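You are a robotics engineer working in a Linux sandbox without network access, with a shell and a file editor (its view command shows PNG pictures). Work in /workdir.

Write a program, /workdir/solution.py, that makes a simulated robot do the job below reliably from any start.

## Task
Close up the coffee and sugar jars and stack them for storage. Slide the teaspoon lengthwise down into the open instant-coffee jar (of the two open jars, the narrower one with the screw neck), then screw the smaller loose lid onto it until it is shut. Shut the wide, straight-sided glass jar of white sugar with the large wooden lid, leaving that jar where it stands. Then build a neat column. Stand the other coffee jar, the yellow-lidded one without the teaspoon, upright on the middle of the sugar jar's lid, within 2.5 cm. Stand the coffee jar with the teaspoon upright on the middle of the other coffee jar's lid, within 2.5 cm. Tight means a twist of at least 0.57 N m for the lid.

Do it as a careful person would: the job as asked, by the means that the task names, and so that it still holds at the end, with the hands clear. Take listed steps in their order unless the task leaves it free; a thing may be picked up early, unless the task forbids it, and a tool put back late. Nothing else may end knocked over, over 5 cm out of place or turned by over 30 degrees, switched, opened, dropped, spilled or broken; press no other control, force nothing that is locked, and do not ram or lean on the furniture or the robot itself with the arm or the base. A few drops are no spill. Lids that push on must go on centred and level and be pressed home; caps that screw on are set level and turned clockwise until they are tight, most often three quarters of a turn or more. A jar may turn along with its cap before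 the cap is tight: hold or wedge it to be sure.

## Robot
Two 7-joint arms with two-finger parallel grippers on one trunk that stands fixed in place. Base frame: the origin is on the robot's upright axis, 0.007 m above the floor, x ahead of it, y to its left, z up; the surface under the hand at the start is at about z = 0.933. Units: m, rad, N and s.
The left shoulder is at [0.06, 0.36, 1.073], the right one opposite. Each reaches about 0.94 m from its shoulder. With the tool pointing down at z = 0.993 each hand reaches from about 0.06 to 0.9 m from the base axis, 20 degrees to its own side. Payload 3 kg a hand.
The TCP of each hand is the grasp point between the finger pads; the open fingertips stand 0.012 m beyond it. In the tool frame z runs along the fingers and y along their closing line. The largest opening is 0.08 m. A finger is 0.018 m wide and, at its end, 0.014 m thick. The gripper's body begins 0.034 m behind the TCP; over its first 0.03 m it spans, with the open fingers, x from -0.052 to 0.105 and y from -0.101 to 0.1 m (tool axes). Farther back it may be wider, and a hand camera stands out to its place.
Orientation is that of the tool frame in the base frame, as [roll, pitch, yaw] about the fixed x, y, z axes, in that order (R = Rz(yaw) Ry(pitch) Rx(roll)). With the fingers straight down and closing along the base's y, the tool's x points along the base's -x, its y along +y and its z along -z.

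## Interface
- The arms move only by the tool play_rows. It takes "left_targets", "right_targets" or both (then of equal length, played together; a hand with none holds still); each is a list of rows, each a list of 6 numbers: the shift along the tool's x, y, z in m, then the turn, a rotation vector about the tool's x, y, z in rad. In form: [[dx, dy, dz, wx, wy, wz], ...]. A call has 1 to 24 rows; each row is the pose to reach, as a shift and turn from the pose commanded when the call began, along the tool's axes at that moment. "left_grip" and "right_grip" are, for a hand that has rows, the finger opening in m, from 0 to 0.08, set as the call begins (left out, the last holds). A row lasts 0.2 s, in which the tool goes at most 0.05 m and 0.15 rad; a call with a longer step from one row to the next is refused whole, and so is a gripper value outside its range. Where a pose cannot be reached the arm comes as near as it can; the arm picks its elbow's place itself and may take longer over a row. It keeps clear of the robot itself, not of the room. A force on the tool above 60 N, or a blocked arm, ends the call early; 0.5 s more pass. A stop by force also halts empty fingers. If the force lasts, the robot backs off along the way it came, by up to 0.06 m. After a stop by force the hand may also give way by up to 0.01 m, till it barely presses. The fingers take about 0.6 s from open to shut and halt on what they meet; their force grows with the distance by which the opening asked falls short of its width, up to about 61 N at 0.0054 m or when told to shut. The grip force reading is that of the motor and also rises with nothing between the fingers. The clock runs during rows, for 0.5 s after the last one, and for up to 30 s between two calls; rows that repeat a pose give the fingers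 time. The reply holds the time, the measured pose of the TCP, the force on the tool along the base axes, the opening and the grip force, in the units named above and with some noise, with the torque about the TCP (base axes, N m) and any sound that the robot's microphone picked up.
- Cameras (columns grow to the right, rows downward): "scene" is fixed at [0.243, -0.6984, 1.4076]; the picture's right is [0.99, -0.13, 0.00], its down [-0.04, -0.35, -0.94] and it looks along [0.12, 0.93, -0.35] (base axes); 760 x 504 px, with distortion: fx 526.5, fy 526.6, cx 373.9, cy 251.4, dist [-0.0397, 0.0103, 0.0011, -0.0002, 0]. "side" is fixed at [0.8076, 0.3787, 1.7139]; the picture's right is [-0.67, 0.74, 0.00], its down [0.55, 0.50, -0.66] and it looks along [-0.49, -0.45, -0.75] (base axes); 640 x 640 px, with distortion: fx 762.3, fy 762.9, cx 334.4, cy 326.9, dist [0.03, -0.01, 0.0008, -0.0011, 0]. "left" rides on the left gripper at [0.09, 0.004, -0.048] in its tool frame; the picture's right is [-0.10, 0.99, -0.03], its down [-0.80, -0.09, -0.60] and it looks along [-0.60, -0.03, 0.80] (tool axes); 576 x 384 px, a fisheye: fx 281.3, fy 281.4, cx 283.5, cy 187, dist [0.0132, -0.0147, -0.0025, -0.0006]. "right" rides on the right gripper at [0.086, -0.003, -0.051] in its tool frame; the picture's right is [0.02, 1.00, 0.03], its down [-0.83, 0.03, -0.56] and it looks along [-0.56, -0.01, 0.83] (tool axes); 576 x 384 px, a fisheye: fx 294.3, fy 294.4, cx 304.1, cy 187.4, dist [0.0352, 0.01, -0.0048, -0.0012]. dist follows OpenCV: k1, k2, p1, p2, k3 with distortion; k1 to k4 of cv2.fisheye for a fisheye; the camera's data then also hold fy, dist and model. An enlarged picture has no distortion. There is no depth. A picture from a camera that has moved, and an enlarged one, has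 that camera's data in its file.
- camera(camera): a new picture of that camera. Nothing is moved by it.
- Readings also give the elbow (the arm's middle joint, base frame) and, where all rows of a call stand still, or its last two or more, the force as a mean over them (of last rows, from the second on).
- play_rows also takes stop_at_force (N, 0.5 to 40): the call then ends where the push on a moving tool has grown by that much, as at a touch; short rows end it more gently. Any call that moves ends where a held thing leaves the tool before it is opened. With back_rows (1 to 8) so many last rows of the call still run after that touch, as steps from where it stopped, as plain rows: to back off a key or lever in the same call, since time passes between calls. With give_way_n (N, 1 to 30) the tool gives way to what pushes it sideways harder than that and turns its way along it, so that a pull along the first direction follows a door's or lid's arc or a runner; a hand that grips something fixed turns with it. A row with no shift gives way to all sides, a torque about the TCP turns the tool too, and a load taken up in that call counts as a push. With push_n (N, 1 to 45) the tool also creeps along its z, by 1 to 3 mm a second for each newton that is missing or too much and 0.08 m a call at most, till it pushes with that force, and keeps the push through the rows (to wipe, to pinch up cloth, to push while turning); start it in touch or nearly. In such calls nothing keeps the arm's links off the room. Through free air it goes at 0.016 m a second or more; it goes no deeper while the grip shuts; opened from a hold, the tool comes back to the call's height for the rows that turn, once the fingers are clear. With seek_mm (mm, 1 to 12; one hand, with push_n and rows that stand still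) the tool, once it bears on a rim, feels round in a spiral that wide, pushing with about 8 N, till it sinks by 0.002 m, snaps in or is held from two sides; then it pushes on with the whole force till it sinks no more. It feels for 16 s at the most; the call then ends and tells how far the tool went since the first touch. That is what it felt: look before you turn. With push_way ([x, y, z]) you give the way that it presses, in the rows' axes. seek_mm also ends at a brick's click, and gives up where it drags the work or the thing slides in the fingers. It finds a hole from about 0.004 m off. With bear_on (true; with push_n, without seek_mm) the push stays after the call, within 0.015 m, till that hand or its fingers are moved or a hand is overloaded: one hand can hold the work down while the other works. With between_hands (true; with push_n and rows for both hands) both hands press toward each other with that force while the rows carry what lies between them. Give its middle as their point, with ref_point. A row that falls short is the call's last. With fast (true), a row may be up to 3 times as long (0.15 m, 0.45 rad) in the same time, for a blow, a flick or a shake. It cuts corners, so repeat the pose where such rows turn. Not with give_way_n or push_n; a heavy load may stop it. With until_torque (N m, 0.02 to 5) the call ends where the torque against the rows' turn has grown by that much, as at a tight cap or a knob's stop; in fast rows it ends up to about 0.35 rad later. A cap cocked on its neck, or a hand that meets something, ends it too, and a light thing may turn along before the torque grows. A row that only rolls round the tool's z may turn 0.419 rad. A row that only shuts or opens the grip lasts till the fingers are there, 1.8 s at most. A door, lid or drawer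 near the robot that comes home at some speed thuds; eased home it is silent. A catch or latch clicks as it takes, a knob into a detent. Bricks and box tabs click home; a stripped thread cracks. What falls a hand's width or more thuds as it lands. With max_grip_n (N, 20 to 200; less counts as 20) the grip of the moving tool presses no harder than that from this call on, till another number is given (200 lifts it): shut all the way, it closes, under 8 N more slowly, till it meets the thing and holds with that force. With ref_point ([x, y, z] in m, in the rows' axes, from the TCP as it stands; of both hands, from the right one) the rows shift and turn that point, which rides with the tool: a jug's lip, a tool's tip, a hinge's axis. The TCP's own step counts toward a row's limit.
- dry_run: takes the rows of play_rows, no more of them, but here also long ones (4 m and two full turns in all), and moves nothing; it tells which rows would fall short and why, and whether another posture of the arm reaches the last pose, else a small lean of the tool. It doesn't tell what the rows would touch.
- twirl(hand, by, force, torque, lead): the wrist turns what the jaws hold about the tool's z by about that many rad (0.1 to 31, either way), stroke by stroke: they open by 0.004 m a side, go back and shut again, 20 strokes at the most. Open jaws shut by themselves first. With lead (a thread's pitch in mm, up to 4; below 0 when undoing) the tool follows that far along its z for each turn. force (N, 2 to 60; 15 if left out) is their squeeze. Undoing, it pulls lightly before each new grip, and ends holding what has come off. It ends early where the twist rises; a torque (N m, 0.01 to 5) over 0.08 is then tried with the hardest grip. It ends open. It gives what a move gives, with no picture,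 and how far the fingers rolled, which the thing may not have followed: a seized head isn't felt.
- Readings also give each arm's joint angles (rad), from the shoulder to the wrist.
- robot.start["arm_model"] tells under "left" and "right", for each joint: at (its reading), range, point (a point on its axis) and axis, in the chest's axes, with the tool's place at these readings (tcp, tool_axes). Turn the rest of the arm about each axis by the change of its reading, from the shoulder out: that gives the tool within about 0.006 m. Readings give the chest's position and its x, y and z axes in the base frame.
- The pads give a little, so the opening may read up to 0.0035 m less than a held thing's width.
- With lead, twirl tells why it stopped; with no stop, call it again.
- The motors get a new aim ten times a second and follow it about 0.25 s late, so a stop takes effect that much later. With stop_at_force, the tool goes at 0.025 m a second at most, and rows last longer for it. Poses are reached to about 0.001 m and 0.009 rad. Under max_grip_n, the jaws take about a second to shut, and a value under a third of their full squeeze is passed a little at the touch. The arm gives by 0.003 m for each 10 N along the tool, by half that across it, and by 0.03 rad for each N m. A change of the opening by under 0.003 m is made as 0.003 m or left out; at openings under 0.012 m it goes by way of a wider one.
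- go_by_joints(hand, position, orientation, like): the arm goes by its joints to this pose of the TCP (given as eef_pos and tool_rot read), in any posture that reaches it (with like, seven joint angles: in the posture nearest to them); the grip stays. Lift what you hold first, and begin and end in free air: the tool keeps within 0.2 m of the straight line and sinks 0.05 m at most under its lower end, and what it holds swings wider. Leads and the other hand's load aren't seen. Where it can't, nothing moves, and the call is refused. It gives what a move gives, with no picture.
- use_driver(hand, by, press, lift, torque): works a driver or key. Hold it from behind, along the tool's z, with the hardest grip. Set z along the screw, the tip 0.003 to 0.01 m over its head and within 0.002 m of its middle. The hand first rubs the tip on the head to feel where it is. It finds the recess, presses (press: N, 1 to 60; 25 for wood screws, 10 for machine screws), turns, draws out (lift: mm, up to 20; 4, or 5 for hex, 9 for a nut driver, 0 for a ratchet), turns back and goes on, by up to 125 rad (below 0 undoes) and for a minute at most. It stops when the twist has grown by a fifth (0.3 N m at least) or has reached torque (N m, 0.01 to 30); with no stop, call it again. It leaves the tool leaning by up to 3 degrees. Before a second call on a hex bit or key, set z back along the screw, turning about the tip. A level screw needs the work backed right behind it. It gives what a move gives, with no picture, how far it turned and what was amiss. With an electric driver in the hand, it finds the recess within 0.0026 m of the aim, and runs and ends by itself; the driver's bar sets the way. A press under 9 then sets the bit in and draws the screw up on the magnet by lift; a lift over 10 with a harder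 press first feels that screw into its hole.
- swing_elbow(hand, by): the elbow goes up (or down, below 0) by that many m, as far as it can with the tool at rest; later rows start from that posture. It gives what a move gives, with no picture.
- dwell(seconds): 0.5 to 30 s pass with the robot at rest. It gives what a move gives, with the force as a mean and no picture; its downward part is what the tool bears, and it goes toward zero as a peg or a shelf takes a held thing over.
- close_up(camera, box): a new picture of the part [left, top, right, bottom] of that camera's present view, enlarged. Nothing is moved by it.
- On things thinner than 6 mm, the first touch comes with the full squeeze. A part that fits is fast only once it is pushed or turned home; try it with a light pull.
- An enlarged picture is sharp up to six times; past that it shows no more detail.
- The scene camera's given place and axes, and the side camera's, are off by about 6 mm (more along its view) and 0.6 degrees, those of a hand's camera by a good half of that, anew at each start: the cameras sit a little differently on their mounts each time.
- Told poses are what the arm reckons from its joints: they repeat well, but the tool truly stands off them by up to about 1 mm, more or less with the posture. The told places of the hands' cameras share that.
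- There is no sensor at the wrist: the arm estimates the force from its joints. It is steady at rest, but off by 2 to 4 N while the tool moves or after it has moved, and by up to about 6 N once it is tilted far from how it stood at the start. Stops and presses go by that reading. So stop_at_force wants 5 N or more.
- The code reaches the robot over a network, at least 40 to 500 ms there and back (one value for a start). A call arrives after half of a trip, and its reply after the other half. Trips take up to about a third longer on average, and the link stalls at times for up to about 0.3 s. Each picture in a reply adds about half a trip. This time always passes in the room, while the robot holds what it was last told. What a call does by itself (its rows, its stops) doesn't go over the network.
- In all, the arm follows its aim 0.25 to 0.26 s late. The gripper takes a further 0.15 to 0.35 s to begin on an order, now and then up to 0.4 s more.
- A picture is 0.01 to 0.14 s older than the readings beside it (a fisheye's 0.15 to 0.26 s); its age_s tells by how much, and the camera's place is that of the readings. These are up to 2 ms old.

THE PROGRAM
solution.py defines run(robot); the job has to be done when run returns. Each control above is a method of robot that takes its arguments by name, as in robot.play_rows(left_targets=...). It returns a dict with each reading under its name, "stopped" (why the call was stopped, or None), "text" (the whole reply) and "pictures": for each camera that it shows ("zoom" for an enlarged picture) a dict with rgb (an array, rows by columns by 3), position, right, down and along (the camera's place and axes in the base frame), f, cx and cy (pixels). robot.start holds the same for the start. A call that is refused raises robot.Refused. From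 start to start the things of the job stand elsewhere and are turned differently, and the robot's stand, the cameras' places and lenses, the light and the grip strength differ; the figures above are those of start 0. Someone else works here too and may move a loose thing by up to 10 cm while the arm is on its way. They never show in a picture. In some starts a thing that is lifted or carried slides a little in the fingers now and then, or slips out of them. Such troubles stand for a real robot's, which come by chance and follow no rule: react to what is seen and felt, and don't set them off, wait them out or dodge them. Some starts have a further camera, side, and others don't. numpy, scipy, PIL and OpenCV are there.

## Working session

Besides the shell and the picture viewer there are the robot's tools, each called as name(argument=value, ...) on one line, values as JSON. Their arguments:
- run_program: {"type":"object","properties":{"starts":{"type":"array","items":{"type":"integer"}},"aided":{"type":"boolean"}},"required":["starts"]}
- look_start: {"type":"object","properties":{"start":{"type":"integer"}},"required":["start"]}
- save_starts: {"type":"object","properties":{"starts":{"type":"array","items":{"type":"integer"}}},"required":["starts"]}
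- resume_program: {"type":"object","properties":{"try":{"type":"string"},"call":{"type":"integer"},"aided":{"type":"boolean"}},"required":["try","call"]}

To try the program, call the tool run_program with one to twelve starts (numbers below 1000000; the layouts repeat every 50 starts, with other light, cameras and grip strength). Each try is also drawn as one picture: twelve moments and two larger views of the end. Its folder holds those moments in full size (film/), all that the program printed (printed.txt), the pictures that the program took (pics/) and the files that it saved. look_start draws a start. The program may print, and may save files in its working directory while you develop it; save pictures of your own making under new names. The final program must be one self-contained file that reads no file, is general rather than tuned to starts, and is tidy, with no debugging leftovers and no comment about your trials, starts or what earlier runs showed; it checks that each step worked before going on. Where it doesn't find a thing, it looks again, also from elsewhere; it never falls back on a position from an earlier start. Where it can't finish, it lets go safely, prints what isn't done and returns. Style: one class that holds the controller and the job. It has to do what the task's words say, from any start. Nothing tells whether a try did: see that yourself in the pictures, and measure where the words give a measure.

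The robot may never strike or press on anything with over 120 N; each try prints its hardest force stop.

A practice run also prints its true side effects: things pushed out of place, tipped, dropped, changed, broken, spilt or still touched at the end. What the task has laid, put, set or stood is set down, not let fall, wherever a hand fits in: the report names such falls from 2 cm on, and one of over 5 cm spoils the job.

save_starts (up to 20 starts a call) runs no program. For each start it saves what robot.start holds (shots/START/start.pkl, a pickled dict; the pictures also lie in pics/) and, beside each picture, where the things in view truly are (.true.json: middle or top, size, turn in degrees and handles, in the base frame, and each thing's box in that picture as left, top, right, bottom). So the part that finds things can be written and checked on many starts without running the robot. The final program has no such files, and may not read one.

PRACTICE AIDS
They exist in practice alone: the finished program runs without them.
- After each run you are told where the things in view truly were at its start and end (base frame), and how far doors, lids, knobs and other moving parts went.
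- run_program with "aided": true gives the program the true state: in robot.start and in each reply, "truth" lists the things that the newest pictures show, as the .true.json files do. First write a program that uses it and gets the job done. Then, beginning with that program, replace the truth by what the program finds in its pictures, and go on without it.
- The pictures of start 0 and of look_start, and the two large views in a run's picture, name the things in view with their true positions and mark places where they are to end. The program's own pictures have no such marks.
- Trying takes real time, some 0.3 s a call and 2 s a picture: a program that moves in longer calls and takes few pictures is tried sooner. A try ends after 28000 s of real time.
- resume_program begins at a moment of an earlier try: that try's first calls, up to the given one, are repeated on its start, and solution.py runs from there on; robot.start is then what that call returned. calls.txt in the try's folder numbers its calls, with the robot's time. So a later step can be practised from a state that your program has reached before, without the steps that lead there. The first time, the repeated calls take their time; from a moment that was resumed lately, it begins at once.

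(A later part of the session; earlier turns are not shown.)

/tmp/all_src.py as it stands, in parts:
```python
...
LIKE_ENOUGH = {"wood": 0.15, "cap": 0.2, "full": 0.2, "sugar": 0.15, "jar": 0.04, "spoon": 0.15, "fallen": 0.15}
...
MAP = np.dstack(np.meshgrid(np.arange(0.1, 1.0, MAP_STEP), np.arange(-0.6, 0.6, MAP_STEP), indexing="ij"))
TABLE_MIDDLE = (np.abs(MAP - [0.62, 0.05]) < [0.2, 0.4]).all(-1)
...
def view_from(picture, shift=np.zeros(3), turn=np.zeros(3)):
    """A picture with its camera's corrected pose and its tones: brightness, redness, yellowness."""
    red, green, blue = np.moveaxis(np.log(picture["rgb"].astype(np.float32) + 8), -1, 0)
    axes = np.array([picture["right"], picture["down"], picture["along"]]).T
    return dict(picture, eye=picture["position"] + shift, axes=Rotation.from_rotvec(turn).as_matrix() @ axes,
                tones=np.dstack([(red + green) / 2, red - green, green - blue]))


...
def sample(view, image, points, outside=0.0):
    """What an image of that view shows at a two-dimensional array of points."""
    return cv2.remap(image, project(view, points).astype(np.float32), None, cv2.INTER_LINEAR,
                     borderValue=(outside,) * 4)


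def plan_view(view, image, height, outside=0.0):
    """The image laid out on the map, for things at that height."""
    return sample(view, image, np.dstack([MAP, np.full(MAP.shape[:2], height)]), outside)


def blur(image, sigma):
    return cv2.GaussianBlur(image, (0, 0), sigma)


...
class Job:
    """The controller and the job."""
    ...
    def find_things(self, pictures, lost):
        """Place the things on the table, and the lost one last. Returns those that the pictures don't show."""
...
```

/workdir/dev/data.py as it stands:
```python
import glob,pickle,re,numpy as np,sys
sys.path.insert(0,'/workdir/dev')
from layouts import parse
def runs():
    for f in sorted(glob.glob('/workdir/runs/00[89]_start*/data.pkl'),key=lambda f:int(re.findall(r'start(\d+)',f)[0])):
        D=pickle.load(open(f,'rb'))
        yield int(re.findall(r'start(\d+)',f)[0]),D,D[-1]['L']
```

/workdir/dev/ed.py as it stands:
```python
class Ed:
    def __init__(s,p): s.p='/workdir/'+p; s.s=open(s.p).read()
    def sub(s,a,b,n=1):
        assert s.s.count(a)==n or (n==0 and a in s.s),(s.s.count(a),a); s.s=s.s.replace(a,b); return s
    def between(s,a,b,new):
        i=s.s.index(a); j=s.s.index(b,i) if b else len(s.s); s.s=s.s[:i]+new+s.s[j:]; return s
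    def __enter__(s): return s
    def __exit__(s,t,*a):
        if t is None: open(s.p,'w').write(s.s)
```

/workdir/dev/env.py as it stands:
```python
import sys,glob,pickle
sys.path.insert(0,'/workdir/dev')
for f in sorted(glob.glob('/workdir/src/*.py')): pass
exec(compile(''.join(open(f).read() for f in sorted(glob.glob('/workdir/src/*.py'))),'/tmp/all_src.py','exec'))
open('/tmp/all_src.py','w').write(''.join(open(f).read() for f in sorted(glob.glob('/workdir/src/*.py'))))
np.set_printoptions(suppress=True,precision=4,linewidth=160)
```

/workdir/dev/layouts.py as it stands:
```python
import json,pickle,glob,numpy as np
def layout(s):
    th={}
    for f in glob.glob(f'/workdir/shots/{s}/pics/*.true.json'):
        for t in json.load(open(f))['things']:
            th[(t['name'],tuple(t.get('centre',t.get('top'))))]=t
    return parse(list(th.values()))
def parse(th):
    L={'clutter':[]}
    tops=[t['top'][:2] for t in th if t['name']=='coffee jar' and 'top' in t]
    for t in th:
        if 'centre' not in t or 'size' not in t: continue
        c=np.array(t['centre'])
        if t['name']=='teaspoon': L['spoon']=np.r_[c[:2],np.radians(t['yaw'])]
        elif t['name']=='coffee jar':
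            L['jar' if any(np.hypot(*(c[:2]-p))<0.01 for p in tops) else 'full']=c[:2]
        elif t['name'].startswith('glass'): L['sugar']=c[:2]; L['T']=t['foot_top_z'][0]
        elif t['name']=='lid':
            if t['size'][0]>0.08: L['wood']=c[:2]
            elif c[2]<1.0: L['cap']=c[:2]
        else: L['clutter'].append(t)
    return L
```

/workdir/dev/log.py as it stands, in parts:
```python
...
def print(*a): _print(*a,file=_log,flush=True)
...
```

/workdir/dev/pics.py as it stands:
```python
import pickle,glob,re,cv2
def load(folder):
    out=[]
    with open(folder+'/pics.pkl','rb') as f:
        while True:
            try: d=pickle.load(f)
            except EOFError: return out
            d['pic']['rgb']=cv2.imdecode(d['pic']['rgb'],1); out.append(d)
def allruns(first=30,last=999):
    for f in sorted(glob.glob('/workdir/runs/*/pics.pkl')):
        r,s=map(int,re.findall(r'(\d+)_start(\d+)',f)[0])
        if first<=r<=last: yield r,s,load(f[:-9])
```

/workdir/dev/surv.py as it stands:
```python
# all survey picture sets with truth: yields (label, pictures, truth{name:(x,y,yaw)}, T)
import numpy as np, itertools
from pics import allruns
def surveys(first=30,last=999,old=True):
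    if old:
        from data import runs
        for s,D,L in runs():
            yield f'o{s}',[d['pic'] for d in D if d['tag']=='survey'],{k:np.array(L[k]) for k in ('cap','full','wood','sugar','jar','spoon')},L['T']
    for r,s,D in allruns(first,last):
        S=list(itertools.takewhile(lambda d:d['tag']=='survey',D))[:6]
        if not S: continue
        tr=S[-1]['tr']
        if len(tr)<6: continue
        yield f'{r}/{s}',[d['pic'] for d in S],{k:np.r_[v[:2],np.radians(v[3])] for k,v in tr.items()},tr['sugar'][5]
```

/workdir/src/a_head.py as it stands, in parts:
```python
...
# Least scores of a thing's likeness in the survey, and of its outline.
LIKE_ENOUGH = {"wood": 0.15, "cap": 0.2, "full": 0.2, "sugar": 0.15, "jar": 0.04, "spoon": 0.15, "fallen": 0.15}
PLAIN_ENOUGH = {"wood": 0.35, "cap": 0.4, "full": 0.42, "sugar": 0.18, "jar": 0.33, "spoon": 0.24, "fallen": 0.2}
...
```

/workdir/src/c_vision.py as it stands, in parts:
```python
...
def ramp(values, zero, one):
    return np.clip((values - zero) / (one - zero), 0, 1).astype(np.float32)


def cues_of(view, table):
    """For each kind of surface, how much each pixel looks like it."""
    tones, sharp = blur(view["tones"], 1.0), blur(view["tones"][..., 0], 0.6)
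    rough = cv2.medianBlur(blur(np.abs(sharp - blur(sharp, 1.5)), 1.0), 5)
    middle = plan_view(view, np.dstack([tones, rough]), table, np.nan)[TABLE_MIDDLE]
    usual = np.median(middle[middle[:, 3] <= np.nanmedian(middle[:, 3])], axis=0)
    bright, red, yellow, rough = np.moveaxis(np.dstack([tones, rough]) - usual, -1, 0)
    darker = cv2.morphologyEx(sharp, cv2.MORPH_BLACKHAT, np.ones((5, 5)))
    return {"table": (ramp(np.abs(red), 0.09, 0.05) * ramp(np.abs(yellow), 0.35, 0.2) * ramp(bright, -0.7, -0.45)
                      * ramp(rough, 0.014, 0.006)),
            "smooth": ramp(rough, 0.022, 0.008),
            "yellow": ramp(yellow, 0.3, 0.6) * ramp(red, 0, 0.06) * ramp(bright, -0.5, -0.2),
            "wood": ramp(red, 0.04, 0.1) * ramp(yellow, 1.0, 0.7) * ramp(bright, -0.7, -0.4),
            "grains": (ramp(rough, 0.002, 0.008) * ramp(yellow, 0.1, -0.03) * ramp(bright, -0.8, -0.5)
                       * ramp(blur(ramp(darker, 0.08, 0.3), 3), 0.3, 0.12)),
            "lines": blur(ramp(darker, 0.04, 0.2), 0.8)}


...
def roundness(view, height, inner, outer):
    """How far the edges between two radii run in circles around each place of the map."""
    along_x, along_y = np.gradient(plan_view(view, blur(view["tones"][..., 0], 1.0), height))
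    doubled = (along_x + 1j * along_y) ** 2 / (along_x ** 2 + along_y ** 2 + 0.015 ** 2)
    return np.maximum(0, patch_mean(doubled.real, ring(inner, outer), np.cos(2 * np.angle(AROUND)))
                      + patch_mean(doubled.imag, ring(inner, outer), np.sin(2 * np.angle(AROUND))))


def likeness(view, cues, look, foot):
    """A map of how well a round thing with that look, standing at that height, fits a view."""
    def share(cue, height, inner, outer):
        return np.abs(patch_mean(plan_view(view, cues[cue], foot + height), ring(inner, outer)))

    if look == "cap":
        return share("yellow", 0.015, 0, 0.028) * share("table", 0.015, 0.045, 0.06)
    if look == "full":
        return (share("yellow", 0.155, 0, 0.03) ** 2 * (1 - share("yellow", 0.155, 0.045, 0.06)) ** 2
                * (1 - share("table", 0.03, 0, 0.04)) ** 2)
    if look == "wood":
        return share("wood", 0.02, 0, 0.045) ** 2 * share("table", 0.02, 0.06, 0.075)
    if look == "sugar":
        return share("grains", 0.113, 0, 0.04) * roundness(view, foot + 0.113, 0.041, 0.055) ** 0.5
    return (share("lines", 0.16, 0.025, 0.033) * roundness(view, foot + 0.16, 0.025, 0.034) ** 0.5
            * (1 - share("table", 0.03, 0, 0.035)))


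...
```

View /workdir/view/a.jpg

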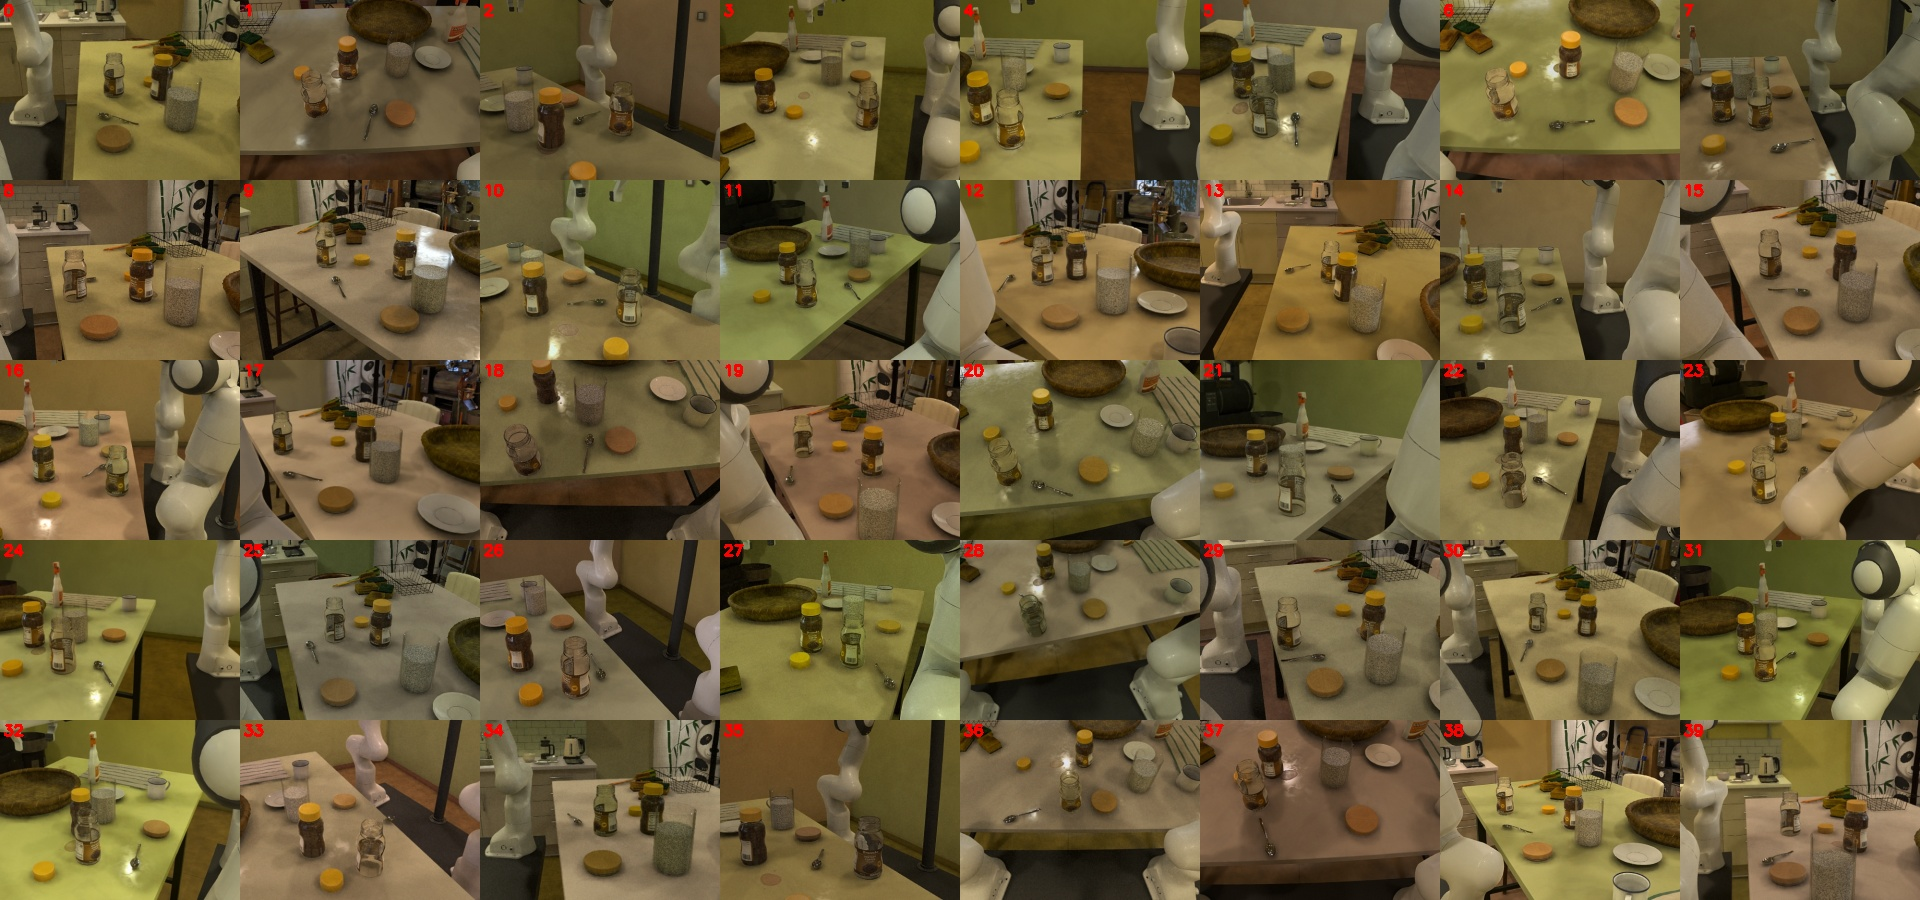

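save_starts(starts=[50,51,52,53,54,55,56,57,58,59,60,61,62,63,64,65,66,67,68,69])

```text
shots/50: start.pkl, pics/000_scene.true.json, pics/000_right.true.json, pics/000_left.true.json, pics/000_side.true.json
shots/51: start.pkl, pics/000_scene.true.json, pics/000_right.true.json, pics/000_left.true.json, pics/000_side.true.json
shots/52: start.pkl, pics/000_scene.true.json, pics/000_right.true.json, pics/000_left.true.json, pics/000_side.true.json
shots/53: start.pkl, pics/000_scene.true.json, pics/000_right.true.json, pics/000_left.true.json, pics/000_side.true.json
shots/54: start.pkl, pics/000_scene.true.json, pics/000_right.true.json, pics/000_left.true.json, pics/000_side.true.json
shots/55: start.pkl, pics/000_scene.true.json, pics/000_right.true.json, pics/000_left.true.json, pics/000_side.true.json
shots/56: start.pkl, pics/000_scene.true.json, pics/000_right.true.json, pics/000_left.true.json, pics/000_side.true.json
shots/57: start.pkl, pics/000_scene.true.json, pics/000_right.true.json, pics/000_left.true.json, pics/000_side.true.json
shots/58: start.pkl, pics/000_scene.true.json, pics/000_right.true.json, pics/000_left.true.json, pics/000_side.true.json
shots/59: start.pkl, pics/000_scene.true.json, pics/000_right.true.json, pics/000_left.true.json, pics/000_side.true.json
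shots/60: start.pkl, pics/000_scene.true.json, pics/000_right.true.json, pics/000_left.true.json, pics/000_side.true.json
shots/61: start.pkl, pics/000_scene.true.json, pics/000_right.true.json, pics/000_left.true.json, pics/000_side.true.json
shots/62: start.pkl, pics/000_scene.true.json, pics/000_right.true.json, pics/000_left.true.json, pics/000_side.true.json
shots/63: start.pkl, pics/000_scene.true.json, pics/000_right.true.json, pics/000_left.true.json, pics/000_side.true.json
shots/64: start.pkl, pics/000_scene.true.json, pics/000_right.true.json, pics/000_left.true.json, pics/000_side.true.json
shots/65: start.pkl, pics/000_scene.true.json, pics/000_right.true.json, pics/000_left.true.json, pics/000_side.true.json
shots/66: start.pkl, pics/000_scene.true.json, pics/000_right.true.json, pics/000_left.true.json, pics/000_side.true.json
shots/67: start.pkl, pics/000_scene.true.json, pics/000_right.true.json, pics/000_left.true.json, pics/000_side.true.json
shots/68: start.pkl, pics/000_scene.true.json, pics/000_right.true.json, pics/000_left.true.json, pics/000_side.true.json
shots/69: start.pkl, pics/000_scene.true.json, pics/000_right.true.json, pics/000_left.true.json, pics/000_side.true.json
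```

```bash
cd /workdir && cat > dev/t_col2.py <<'EOF'
exec(open('/workdir/dev/env.py').read())
from layouts import layout
import os
rows=[]
for s in sorted(map(int,os.listdir('shots'))):
    st=pickle.load(open(f'shots/{s}/start.pkl','rb')); L=layout(s); T=L['T']; res=[]
    for cam in ('scene','side'):
        if cam not in st['pictures']: continue
        v=view_from(st['pictures'][cam]); t=blur(v['tones'],2.0)
        u=np.nanmedian(plan_view(v,t,T,np.nan)[TABLE_MIDDLE],0)
        c=sample(v,t,np.r_[L['wood'],T+0.024][None,None],np.nan)[0,0]
        res.append(c-u)
    rows.append('%3d '%s+' | '.join(' '.join('%5.2f'%x for x in r) for r in res))
for i in range(20): print(rows[i].ljust(44),rows[40+i].ljust(44),rows[20+i])
print(layout(16)['wood'],layout(66)['wood'],layout(16)['T'],layout(66)['T'])
EOF
python3 dev/t_col2.py
```

```text
  0 -0.21  0.17  0.16 | -0.16  0.16  0.12     50 -0.01  0.09  0.41 | -0.06  0.08  0.41     20  0.00  0.20  0.55 | -0.03  0.20  0.46
  1 -0.07  0.25  0.25 | -0.07  0.24  0.24     51 -0.19  0.23  0.26 | -0.26  0.23  0.46     21  0.02  0.13  0.24 | -0.01  0.17  0.37
  2  0.27  0.24  0.15 |  0.10  0.26  0.22     52  0.23  0.20  0.22 |  0.14  0.27  0.30     22  0.07  0.21  0.26 | -0.05  0.22  0.36
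  3 -0.27  0.26  0.46 | -0.16  0.26  0.33     53 -0.03  0.23  0.19 |  0.00  0.23  0.13     23  0.03  0.09  0.33 |  0.08  0.08  0.20
  4 -0.03  0.21  0.51 | -0.06  0.20  0.28     54 -0.14  0.16  0.37 | -0.13  0.13  0.35     24 -0.09  0.28  0.30 | -0.05  0.26  0.15
  5 -0.08  0.11  0.29 | -0.19  0.10  0.20     55  0.09  0.19  0.15 |  0.07  0.19  0.10     25 -0.03  0.15  0.27 | -0.15  0.15  0.21
  6  0.12  0.29  0.19 |  0.14  0.29  0.23     56 -0.13  0.24  0.16 | -0.02  0.20  0.16     26 -0.03  0.29  0.25 | -0.10  0.35  0.50
  7  0.07  0.11  0.22 | -0.02  0.12  0.18     57 -0.01  0.15  0.16 | -0.17  0.14  0.12     27  0.15  0.08  0.64 |  0.02  0.09  0.61
  8 -0.09  0.26  0.22 | -0.11  0.24  0.22     58 -0.04  0.09  0.50 | -0.12  0.09  0.34     28 -0.14  0.12  0.59 | -0.11  0.11  0.44
  9 -0.25  0.14  0.35 | -0.29  0.13  0.47     59 -0.35  0.26  0.25 | -0.40  0.27  0.24     29 -0.09  0.22  0.37 | -0.09  0.19  0.41
 10  0.29  0.09  0.16 |  0.02  0.13  0.18     60 -0.04  0.05  0.22 | -0.25  0.07  0.28     30 -0.20  0.17  0.38 | -0.22  0.16  0.40
 11 -0.11  0.23  0.15 | -0.12  0.21  0.26     61 -0.13  0.15  0.41 | -0.15  0.16  0.51     31  0.01  0.15  0.12 |  0.02  0.30  0.14
 12  0.04  0.09  0.08 | -0.01  0.07  0.06     62  0.17  0.28  0.13 |  0.07  0.33  0.17     32 -0.11  0.24  0.02 | -0.00  0.24  0.06
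 13 -0.15  0.14  0.28 | -0.12  0.12  0.18     63 -0.05  0.15 -0.10 | -0.13  0.17 -0.02     33  0.15  0.15  0.24 |  0.01  0.18  0.45
 14  0.09  0.11  0.21 |  0.01  0.11  0.23     64 -0.02  0.20  0.08 | -0.02  0.26  0.12     34 -0.11  0.12  0.62 | -0.25  0.11  0.59
 15 -0.09  0.19  0.31 | -0.18  0.19  0.19     65 -0.13  0.21  0.45 | -0.19  0.20  0.24     35 -0.03  0.13 -0.08 | -0.12  0.16 -0.01
 16 -0.07 -0.11  0.16 |  0.03 -0.00  0.43     66  0.14  0.08  0.81 |  0.14  0.09  0.67     36 -0.15  0.15  0.49 | -0.12  0.14  0.35
 17 -0.24  0.15  0.50 | -0.29  0.12  0.40     67 -0.04  0.12  0.11 | -0.03  0.12  0.09     37 -0.02  0.19  0.37 | -0.02  0.16  0.35
 18 -0.06  0.26  0.12 | -0.07  0.27  0.00     68 -0.22  0.13  0.39 | -0.29  0.11  0.36     38  0.07  0.26  0.14 | -0.04  0.27  0.10
 19  0.09  0.11  0.46 |  0.13  0.11  0.57     69 -0.17  0.15  0.02 | -1.15  0.02 -0.35     39 -0.08  0.15  0.26 | -0.16  0.15  0.21
[ 0.314 -0.171] [ 0.314 -0.171] 0.931 0.931
```

```bash
cd /workdir && cat > /tmp/e.py <<'EOF'
import sys; sys.path.insert(0,'/workdir/dev')
from ed import Ed
with Ed('src/c_vision.py') as e:
    e.sub('''ramp(yellow, 0.3, 0.6) * ramp(red, 0, 0.06) * ramp(bright, -0.5, -0.2),''','''ramp(yellow + red, 0.4, 0.7) * ramp(red, -0.15, -0.07) * ramp(bright, -0.5, -0.2),''')
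    e.sub('''ramp(red, 0.04, 0.1) * ramp(yellow, 1.0, 0.7) * ramp(bright, -0.7, -0.4),''','''ramp(red + 0.35 * yellow, -0.08, 0.12) * ramp(yellow, 1.3, 0.9) * ramp(bright, -0.7, -0.45),''')
    e.sub('''        return share("wood", 0.02, 0, 0.045) ** 2 * share("table", 0.02, 0.06, 0.075)
''','''        return (share("wood", 0.02, 0, 0.045) * share("smooth", 0.02, 0, 0.04) ** 2 * share("table", 0.02, 0.06, 0.075)
                * roundness(view, foot + 0.015, 0.046, 0.056))
''')
EOF
python3 /tmp/e.py
cat > dev/t_find.py <<'EOF'
exec(open('/workdir/dev/env.py').read())
from surv import surveys
import os
class R: Refused=ValueError
r=R(); r.start=pickle.load(open('shots/0/start.pkl','rb'))
def sets():
    seen=set()
    for x in surveys():
        key=x[0].split('/')[-1]
        if key not in seen: seen.add(key); yield x
if __name__=='__main__':
  only=sys.argv[1:]
  for lab,P,tr,T in sets():
    if only and lab.split('/')[-1] not in only: continue
    j=Job(r); out=[]; j.seen=lambda *a:None
    def voted(name,m):
        d=np.linalg.norm(MAP-tr[name[:-2]][:2],axis=-1); a,b=m[d<0.015].max(),m[d>0.06].max()
        out.append(f'{name[:2]} {a*100:3.0f}/{b*100:<3.0f}'+('!' if b>0.6*a or a<1.5*LIKE_ENOUGH[name[:-2]] else ' '))
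    j.voted=voted
    miss=j.find_things(P,None)
    err=max(np.linalg.norm(j.things[k][:2]-tr[k][:2]) for k in j.things)
    print('%6s'%lab,*out,miss or '','xy %.0f T %.1f sd %.1f'%(err*1e3,(j.table-T)*1e3,j.doubt[12,12]**.5*1e3))
EOF
time python3 dev/t_find.py
```

```text
Traceback (most recent call last):
  File "/workdir/dev/t_find.py", line 20, in <module>
    miss=j.find_things(P,None)
  File "/tmp/all_src.py", line 871, in find_things
    cues = [cues_of(self.view_of(picture), self.table) for picture in pictures]
                    ~~~~~~~~~~~~^^^^^^^^^
  File "/tmp/all_src.py", line 828, in view_of
    return view_from(picture, *(self.mount[picture["hand"]].reshape(2, 3) @ picture["tool"].T))
                                           ~~~~~~~^^^^^^^^
KeyError: 'hand'

real	0m0.521s
user	0m0.537s
sys	0m0.101s
```

```bash
cd /workdir && python3 - <<'EOF'
import sys; sys.path.insert(0,'dev')
from data import runs
s,D,L=next(runs()); d=[d for d in D if d['tag']=='survey'][0]; print(d.keys(), d['pic'].keys(), len([d for d in D if d['tag']=='survey']))
EOF
grep -n '"wood":\|"yellow":\|share("wood"' src/c_vision.py
```

```text
dict_keys(['hand', 'tag', 'pic', 'truth', 'L', 'tcp', 'R', 'q']) dict_keys(['position', 'right', 'down', 'along', 'f', 'cx', 'cy', 'fy', 'dist', 'model', 'age_s', 'rgb']) 4
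52:            "yellow": ramp(yellow + red, 0.4, 0.7) * ramp(red, -0.15, -0.07) * ramp(bright, -0.5, -0.2),
53:            "wood": ramp(red + 0.35 * yellow, -0.08, 0.12) * ramp(yellow, 1.3, 0.9) * ramp(bright, -0.7, -0.45),
113:    if look == "wood":
114:        return (share("wood", 0.02, 0, 0.045) * share("smooth", 0.02, 0, 0.04) ** 2 * share("table", 0.02, 0.06, 0.075)
```

```bash
cd /workdir && sed -i "s/yield f'o{s}',\[d\['pic'\] for d in D/yield f'o{s}',[dict(d['pic'],hand=d['hand'],tool=d['R']) for d in D/" dev/surv.py && time python3 dev/t_find.py
```

```text
    o0 wo  34/5    ca  54/16   fu  59/1    su  35/23 ! ja  16/5    sp  98/25    xy 4 T 3.7 sd 4.5
    o1 wo  32/6    ca  60/15   fu  61/6    su  34/15   ja  12/3    sp  90/42    xy 3 T 0.2 sd 4.2
    o3 wo  29/6    ca  57/15   fu  43/1    su  47/15   ja  12/4    sp  90/28    xy 5 T -2.8 sd 5.1
    o5 wo  34/8    ca  58/14   fu  45/1    su  37/21   ja  15/3    sp  84/25    xy 4 T -3.6 sd 5.9
    o7 wo  30/6    ca  57/12   fu  62/1    su  43/14   ja  15/4    sp  93/27    xy 8 T 6.0 sd 4.5
    o9 wo  35/12   ca  40/15   fu  57/3    su  37/11   ja   7/3    sp  91/23    xy 5 T -2.6 sd 5.0
   o10 wo  28/8    ca  48/10   fu  68/8    su  44/15   ja  12/5    sp  94/18    xy 1 T -0.7 sd 3.2
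   o11 wo  37/5    ca  31/16   fu  41/2    su  26/14   ja  17/4    sp  85/26    xy 11 T -0.4 sd 7.4
   o13 wo  41/10   ca  40/16   fu  44/3    su  27/17 ! ja  13/4    sp  91/26    xy 6 T -1.5 sd 5.7
   o18 wo  27/13   ca  52/16   fu  65/1    su  44/16   ja   7/6  ! sp  86/18    xy 3 T 3.9 sd 5.7
   o20 wo  29/4    ca  61/18   fu  66/5    su  36/11   ja  13/5    sp  67/23    xy 5 T -2.4 sd 3.4
   o24 wo  29/6    ca  41/15   fu  53/2    su  40/16   ja  17/4    sp  49/20    xy 9 T -1.8 sd 4.2
   o29 wo  26/10   ca  58/16   fu  49/3    su  44/14   ja   9/4    sp  68/22    xy 5 T 5.9 sd 6.5
   o35 wo  38/15   ca  61/16   fu  50/6    su  38/17   ja  11/2    sp  94/19    xy 9 T 3.6 sd 5.8
 30/11 wo  36/5    ca  40/16   fu  62/4    su  29/21 ! ja  21/4    sp  64/22    xy 7 T -0.7 sd 3.6
 30/18 wo  27/14   ca  58/14   fu  72/2    su  40/16   ja   6/3  ! sp  93/23    xy 4 T 3.2 sd 2.6
 30/35 wo  33/17   ca  67/11   fu  56/6    su  36/18   ja  10/4    sp  95/16    xy 3 T 0.6 sd 2.4
  31/0 wo  34/7    ca  60/12   fu  69/4    su  39/23   ja  17/3    sp  97/25    xy 7 T -0.5 sd 2.5
  31/4 wo  39/6    ca  54/16   fu  53/3    su  47/16   ja  16/3    sp  93/30    xy 8 T -0.0 sd 2.6
  31/6 wo  27/10   ca  66/11   fu  48/1    su  48/18   ja  11/2    sp  82/24    xy 2 T -3.7 sd 2.6
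 32/10 wo  29/10   ca  57/11   fu  67/11   su  48/18   ja  15/3    sp  94/20    xy 3 T 0.2 sd 2.4
  32/7 wo  28/7    ca  59/11   fu  69/2    su  47/13   ja  16/3    sp  88/23    xy 4 T 1.8 sd 2.4
  32/8 wo  34/11   ca  67/10   fu  72/2    su  46/18   ja  12/3    sp  58/26    xy 3 T -0.0 sd 2.4
  32/9 wo  34/9    ca  59/14   fu  61/3    su  44/13   ja  12/3    sp  91/27    xy 5 T -1.2 sd 2.7
 36/12 wo  27/13   ca  56/13   fu  61/2    su  44/24   ja  14/4    sp  64/31    xy 2 T 6.8 sd 3.0
 36/13 wo  42/9    ca  57/15   fu  60/4    su  34/20   ja  16/5    sp  94/22    xy 8 T 6.3 sd 2.6
 36/14 wo  33/8    ca  66/11   fu  65/2    su  49/23   ja  21/2    sp  81/21    xy 2 T -5.2 sd 2.4
 36/15 wo  36/10   ca  69/13   fu  73/4    su  49/9    ja  14/6    sp  88/32    xy 4 T -2.2 sd 2.4
 36/16 wo  27/10   ca  61/13   fu  58/4    su  49/12   ja  14/5    sp  94/18    xy 1 T 2.0 sd 2.5
 36/17 wo  35/8    ca  65/11   fu  62/1    su  44/8    ja  14/5    sp  71/25    xy 4 T -3.5 sd 2.6
 36/19 wo  28/5    ca  66/11   fu  72/2    su  31/9    ja  13/4    sp  83/19    xy 3 T -1.0 sd 2.4
real	2m12.435s
user	2m12.745s
sys	0m2.349s
```

```bash
cd /workdir && sed -i 's/LIKE_ENOUGH = {"wood": 0.15/LIKE_ENOUGH = {"wood": 0.1/' src/a_head.py && grep -n "fit\|located\|there\|felt\|errs\|gate" runs/036_start12/log.txt | head -48 | cut -c1-170; echo; grep -h "felt" runs/03[1-6]*/log.txt | awk '{print $(NF-2), $NF}' | tr '\n' ';'; echo; grep -c . runs/036_start14/log.txt; grep "plan\|Trouble\|drag\|survey" runs/036_start14/log.txt | grep -v "look at\|park" | cut -c1-120
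```

```text
36:    fit wood [  8.9 -12.7   0. ] q 0.45
37:    fit wood [-6.7 11.3  0. ] q 0.48
38:    fit wood [-4.5  4.5  0. ] q 0.51
39:    fit wood [-4.5  0.1  0. ] q 0.33
40:    fit wood [-1.3 -6.7  0. ] q 0.52
41:    fit cap [-4.9 -1.8  0. ] q 0.66
42:    fit cap [4.9 0.  0. ] q 0.68
43:    fit cap [-6.2 -6.   0. ] q 0.40
44:    fit full [1.5 0.3 0. ] q 0.72
45:    fit full [ 1. -2.  0.] q 0.68
47:    errs wood -1.1 -1.5 6.8 | cap -0.2 0.2 6.1 | full 0.0 -0.1 6.1 | sugar -1.0 1.0 6.4 | jar -2.0 0.0 6.4 | spoon -1.0 -1.0 6.4 yaw 2.0
52:    fit spoon [  0.4   0.2 -31.4] q 0.42
57:    fit spoon [1.5 2.1 2.9] q 0.41
58:  located spoon 0.1 0.3 6.6 yaw 0.4
67:    fit spoon [   4.1   -8.5 3227.3] q 0.05
68:  there? 32 spoon False [   4.1   -8.5 3227.3] q 0.05 true err 40.1 -37.7 10.6 yaw 0.4
74:    fit spoon [ -14.7   10.9 3344.4] q 0.04
82:    fit spoon [-10.1   5.8 148.6] q 0.03
111:    fit wood [0.4 2.5 0. ] q 0.46
112:    fit wood [-2.7 -3.6  0. ] q 0.45
113:    fit wood [ 0.6 -0.2  0. ] q 0.51
114:    fit wood [-1.9  2.   0. ] q 0.33
115:    fit wood [ 1.3 -1.   0. ] q 0.54
116:    fit cap [-2.7 -0.7  0. ] q 0.65
117:    fit cap [0.  0.9 0. ] q 0.70
118:    fit cap [-5.8 -4.   0. ] q 0.42
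119:    fit full [ 3.4 -1.9  0. ] q 0.69
121:    errs wood -0.2 0.7 7.0 | cap -1.0 0.5 6.7 | full 1.4 -0.9 6.9 | sugar -1.0 -2.0 6.9 | jar 1.0 0.0 6.9 | spoon -9.0 -3.0 10.9 yaw 178.0
127:    fit spoon [   8.7    3.6 3195.9] q 0.46
133:    fit spoon [-0.4 -0.3  4.3] q 0.38
134:  located spoon -0.5 0.5 10.9 yaw 1.4
141:    fit spoon [-4.4 -6.4  0. ] q 0.32
142:  there? 74 spoon False [-4.4 -6.4  0. ] q 0.32 true err -0.5 0.5 10.9 yaw 1.4
148:    fit spoon [ 0.2 -0.4  5.7] q 0.45
154:    fit spoon [-0.9  1.  25.7] q 0.31
155:  located spoon -0.7 0.7 10.6 yaw 3.2
162:    fit spoon [ -2.9  -5.1 -38.6] q 0.41
163:  there? 87 spoon False [ -2.9  -5.1 -38.6] q 0.41 true err -0.7 0.7 10.6 yaw 3.2
169:    fit spoon [ -0.2  -0.4 -28.6] q 0.46
175:    fit spoon [-0.5  0.4 25.7] q 0.27
176:  located spoon -0.8 0.7 10.5 yaw 3.0
183:    fit spoon [ -2.7  -4.7 -32.9] q 0.40
184:  there? 100 spoon False [ -2.7  -4.7 -32.9] q 0.40 true err -0.8 0.7 10.5 yaw 3.0
190:    fit spoon [  0.9   0.3 -22.9] q 0.47
196:    fit spoon [ 0.2  0.7 25.7] q 0.23
202:    fit spoon [ 0.6  0.2 -4.3] q 0.45
203:  located spoon -0.7 0.8 10.5 yaw 1.4
210:    fit spoon [-6.  -7.3 -7.1] q 0.31

-0.0 -0.3;3.0 0.5;-3.7 -0.4;0.9 0.2;-0.9 0.2;-4.4 -0.5;2.5 0.4;1.1 0.4;-0.7 -0.0;-0.0 -0.1;-2.2 -0.6;0.4 0.1;0.2 1.1;6.0 1.1;4.8 1.2;-4.0 -0.1;-1.2 -0.3;-2.0 -0.0;-0.6 0.3;
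988
  survey 22 6 wo 0.66/0.05 ca 0.67/0.11 fu 0.65/0.02 su 0.49/0.23 ja 0.21/0.02 sp 0.82/0.21 []
  plan reach the teaspoon: best 1.33 ok 42/42 cpu 7
  plan hand the teaspoon over: best 1.21 ok 37/192 cpu 8
  plan reach the open coffee jar: best 0.10 ok 11/12 cpu 8
  plan reach the open coffee jar: best 0.07 ok 195/360 cpu 15
  plan reach the screw cap: best 0.32 ok 58/60 cpu 17
  plan reach the open coffee jar: best 0.06 ok 10/30 cpu 18
  plan hold the jar with both hands: best 0.88 ok 31/168 cpu 18
  plan put the open coffee jar down: best 0.00 ok 22/25 cpu 19
  drag 339 [ 0.36 -0.3 ]
  plan reach the wooden lid: best 1.65 ok 56/60 cpu 29
  plan reach the wooden lid: best 9.17 ok 39/441 cpu 32
  plan press the lid home: best 0.24 ok 22/24 cpu 33
  plan reach the full coffee jar: best 0.10 ok 97/360 cpu 36
  plan leave the column: best 2.41 ok 7/12 cpu 36
  plan leave the column: best 2.42 ok 9/12 cpu 36
  plan leave the column: best 2.42 ok 6/12 cpu 37
  plan leave the column: best 2.42 ok 6/12 cpu 37
  plan leave the column: best 2.42 ok 6/12 cpu 37
  plan leave the column: best 2.65 ok 6/12 cpu 38
  plan reach the open coffee jar: best 1.43 ok 46/360 cpu 40
  plan leave the column: best 2.42 ok 6/12 cpu 40
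  plan leave the column: best 2.43 ok 7/12 cpu 40
  plan leave the column: best 2.42 ok 6/12 cpu 41
```

```bash
cd /workdir && grep -n "plan\|located\|there\|gate" runs/036_start14/log.txt | sed -n '18,50p' | cut -c1-100; awk '{print $3}' runs/036_start14/log.txt | sort | uniq -c | sort -rn | head -6; for r in runs/036*; do echo $r $(grep -c "go_by" $r/log.txt) $(grep -c REFUSED $r/log.txt) $(grep "^[0-9]" $r/log.txt | tail -1 | cut -c1-12); done; grep -n "spoon \[" runs/036_start12/log.txt | grep "~" | head -4 | cut -c1-150
```

```text
122:  located jar 1.3 -0.3 0.3
125:  plan reach the open coffee jar: best 0.10 ok 11/12 cpu 8
135:  there? 68 jar True [0.7 1.1 0. ] q 0.53 true err 1.3 -0.3 0.3
145:  plan look at the table: best 0.63 ok 119/192 cpu 9
150:  plan look at the table: best 0.82 ok 119/192 cpu 9
155:  located cap 1.5 -0.1 -0.1
156:  plan look at the table: best 0.59 ok 73/96 cpu 13
161:  plan look at the table: best 0.91 ok 73/96 cpu 14
166:  located jar 0.4 0.5 0.3
167:  plan reach the open coffee jar: best 0.07 ok 195/360 cpu 15
174:  there? 90 jar True [-0.1  0.2  0. ] q 0.55 true err 0.4 0.5 0.3
201:  plan look at the table: best 0.63 ok 119/192 cpu 16
206:  plan look at the table: best 0.81 ok 119/192 cpu 16
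211:  located cap 1.5 -0.0 -0.1
212:  plan reach the screw cap: best 0.32 ok 58/60 cpu 17
219:  there? 113 cap True [-0.7  1.1  0. ] q 0.73 true err 1.5 -0.0 -0.1
227:  plan look at the table: best 0.68 ok 47/48 cpu 17
233:  plan look at the table: best 0.81 ok 47/48 cpu 18
239:  located jar 0.6 -0.2 0.3
240:  plan reach the open coffee jar: best 0.06 ok 10/30 cpu 18
248:  there? 127 jar True [ 0.  -0.3  0. ] q 0.63 true err 0.6 -0.2 0.3
312:  plan hold the jar with both hands: best 0.88 ok 31/168 cpu 18
671:  plan park an arm: best 0.69 ok 4/4 cpu 19
675:  plan put the open coffee jar down: best 0.00 ok 22/25 cpu 19
701:  plan look at the table: best 0.81 ok 64/96 cpu 19
707:  plan look at the table: best 1.42 ok 64/96 cpu 19
708:  plan park an arm: best 0.44 ok 4/4 cpu 20
715:  located sugar 0.8 -0.7 0.1
716:  plan look at the table: best 0.77 ok 131/192 cpu 20
721:  plan look at the table: best 0.93 ok 131/192 cpu 20
726:  located wood 0.5 -0.1 0.4
728:  plan look at the table: best 0.50 ok 131/192 cpu 29
733:  plan look at the table: best 0.85 ok 131/192 cpu 29
    277 [
    223 play_r
    150 dwell
     71 go_by_
     48 
     41 close_
runs/036_start11 46 0 195 373s pla
runs/036_start12 115 2 440 811s go_
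runs/036_start13 71 2 302 685s go_
runs/036_start14 71 0 492 940s go_
runs/036_start15 89 0 314 675s go_
runs/036_start16 155 1 345 692s go_
runs/036_start17 62 0 389 711s go_
runs/036_start19 74 0 318 732s go_
1:      ~ spoon [0.308 0.223 0.957] yaw 46 tilt 0 z [0.95  0.964]
64:      ~ spoon [0.268 0.261 0.957] yaw 46 tilt 13 z [0.946 0.967] in r [ -6. -56.  74.]
261:      ~ spoon [0.268 0.261 0.957] yaw 47 tilt 14 z [0.946 0.968] in r [11.  0. 11.]
264:      ~ spoon [0.268 0.261 1.022] yaw 47 tilt 14 z [1.011 1.033] in r [11.  1. 11.]
```

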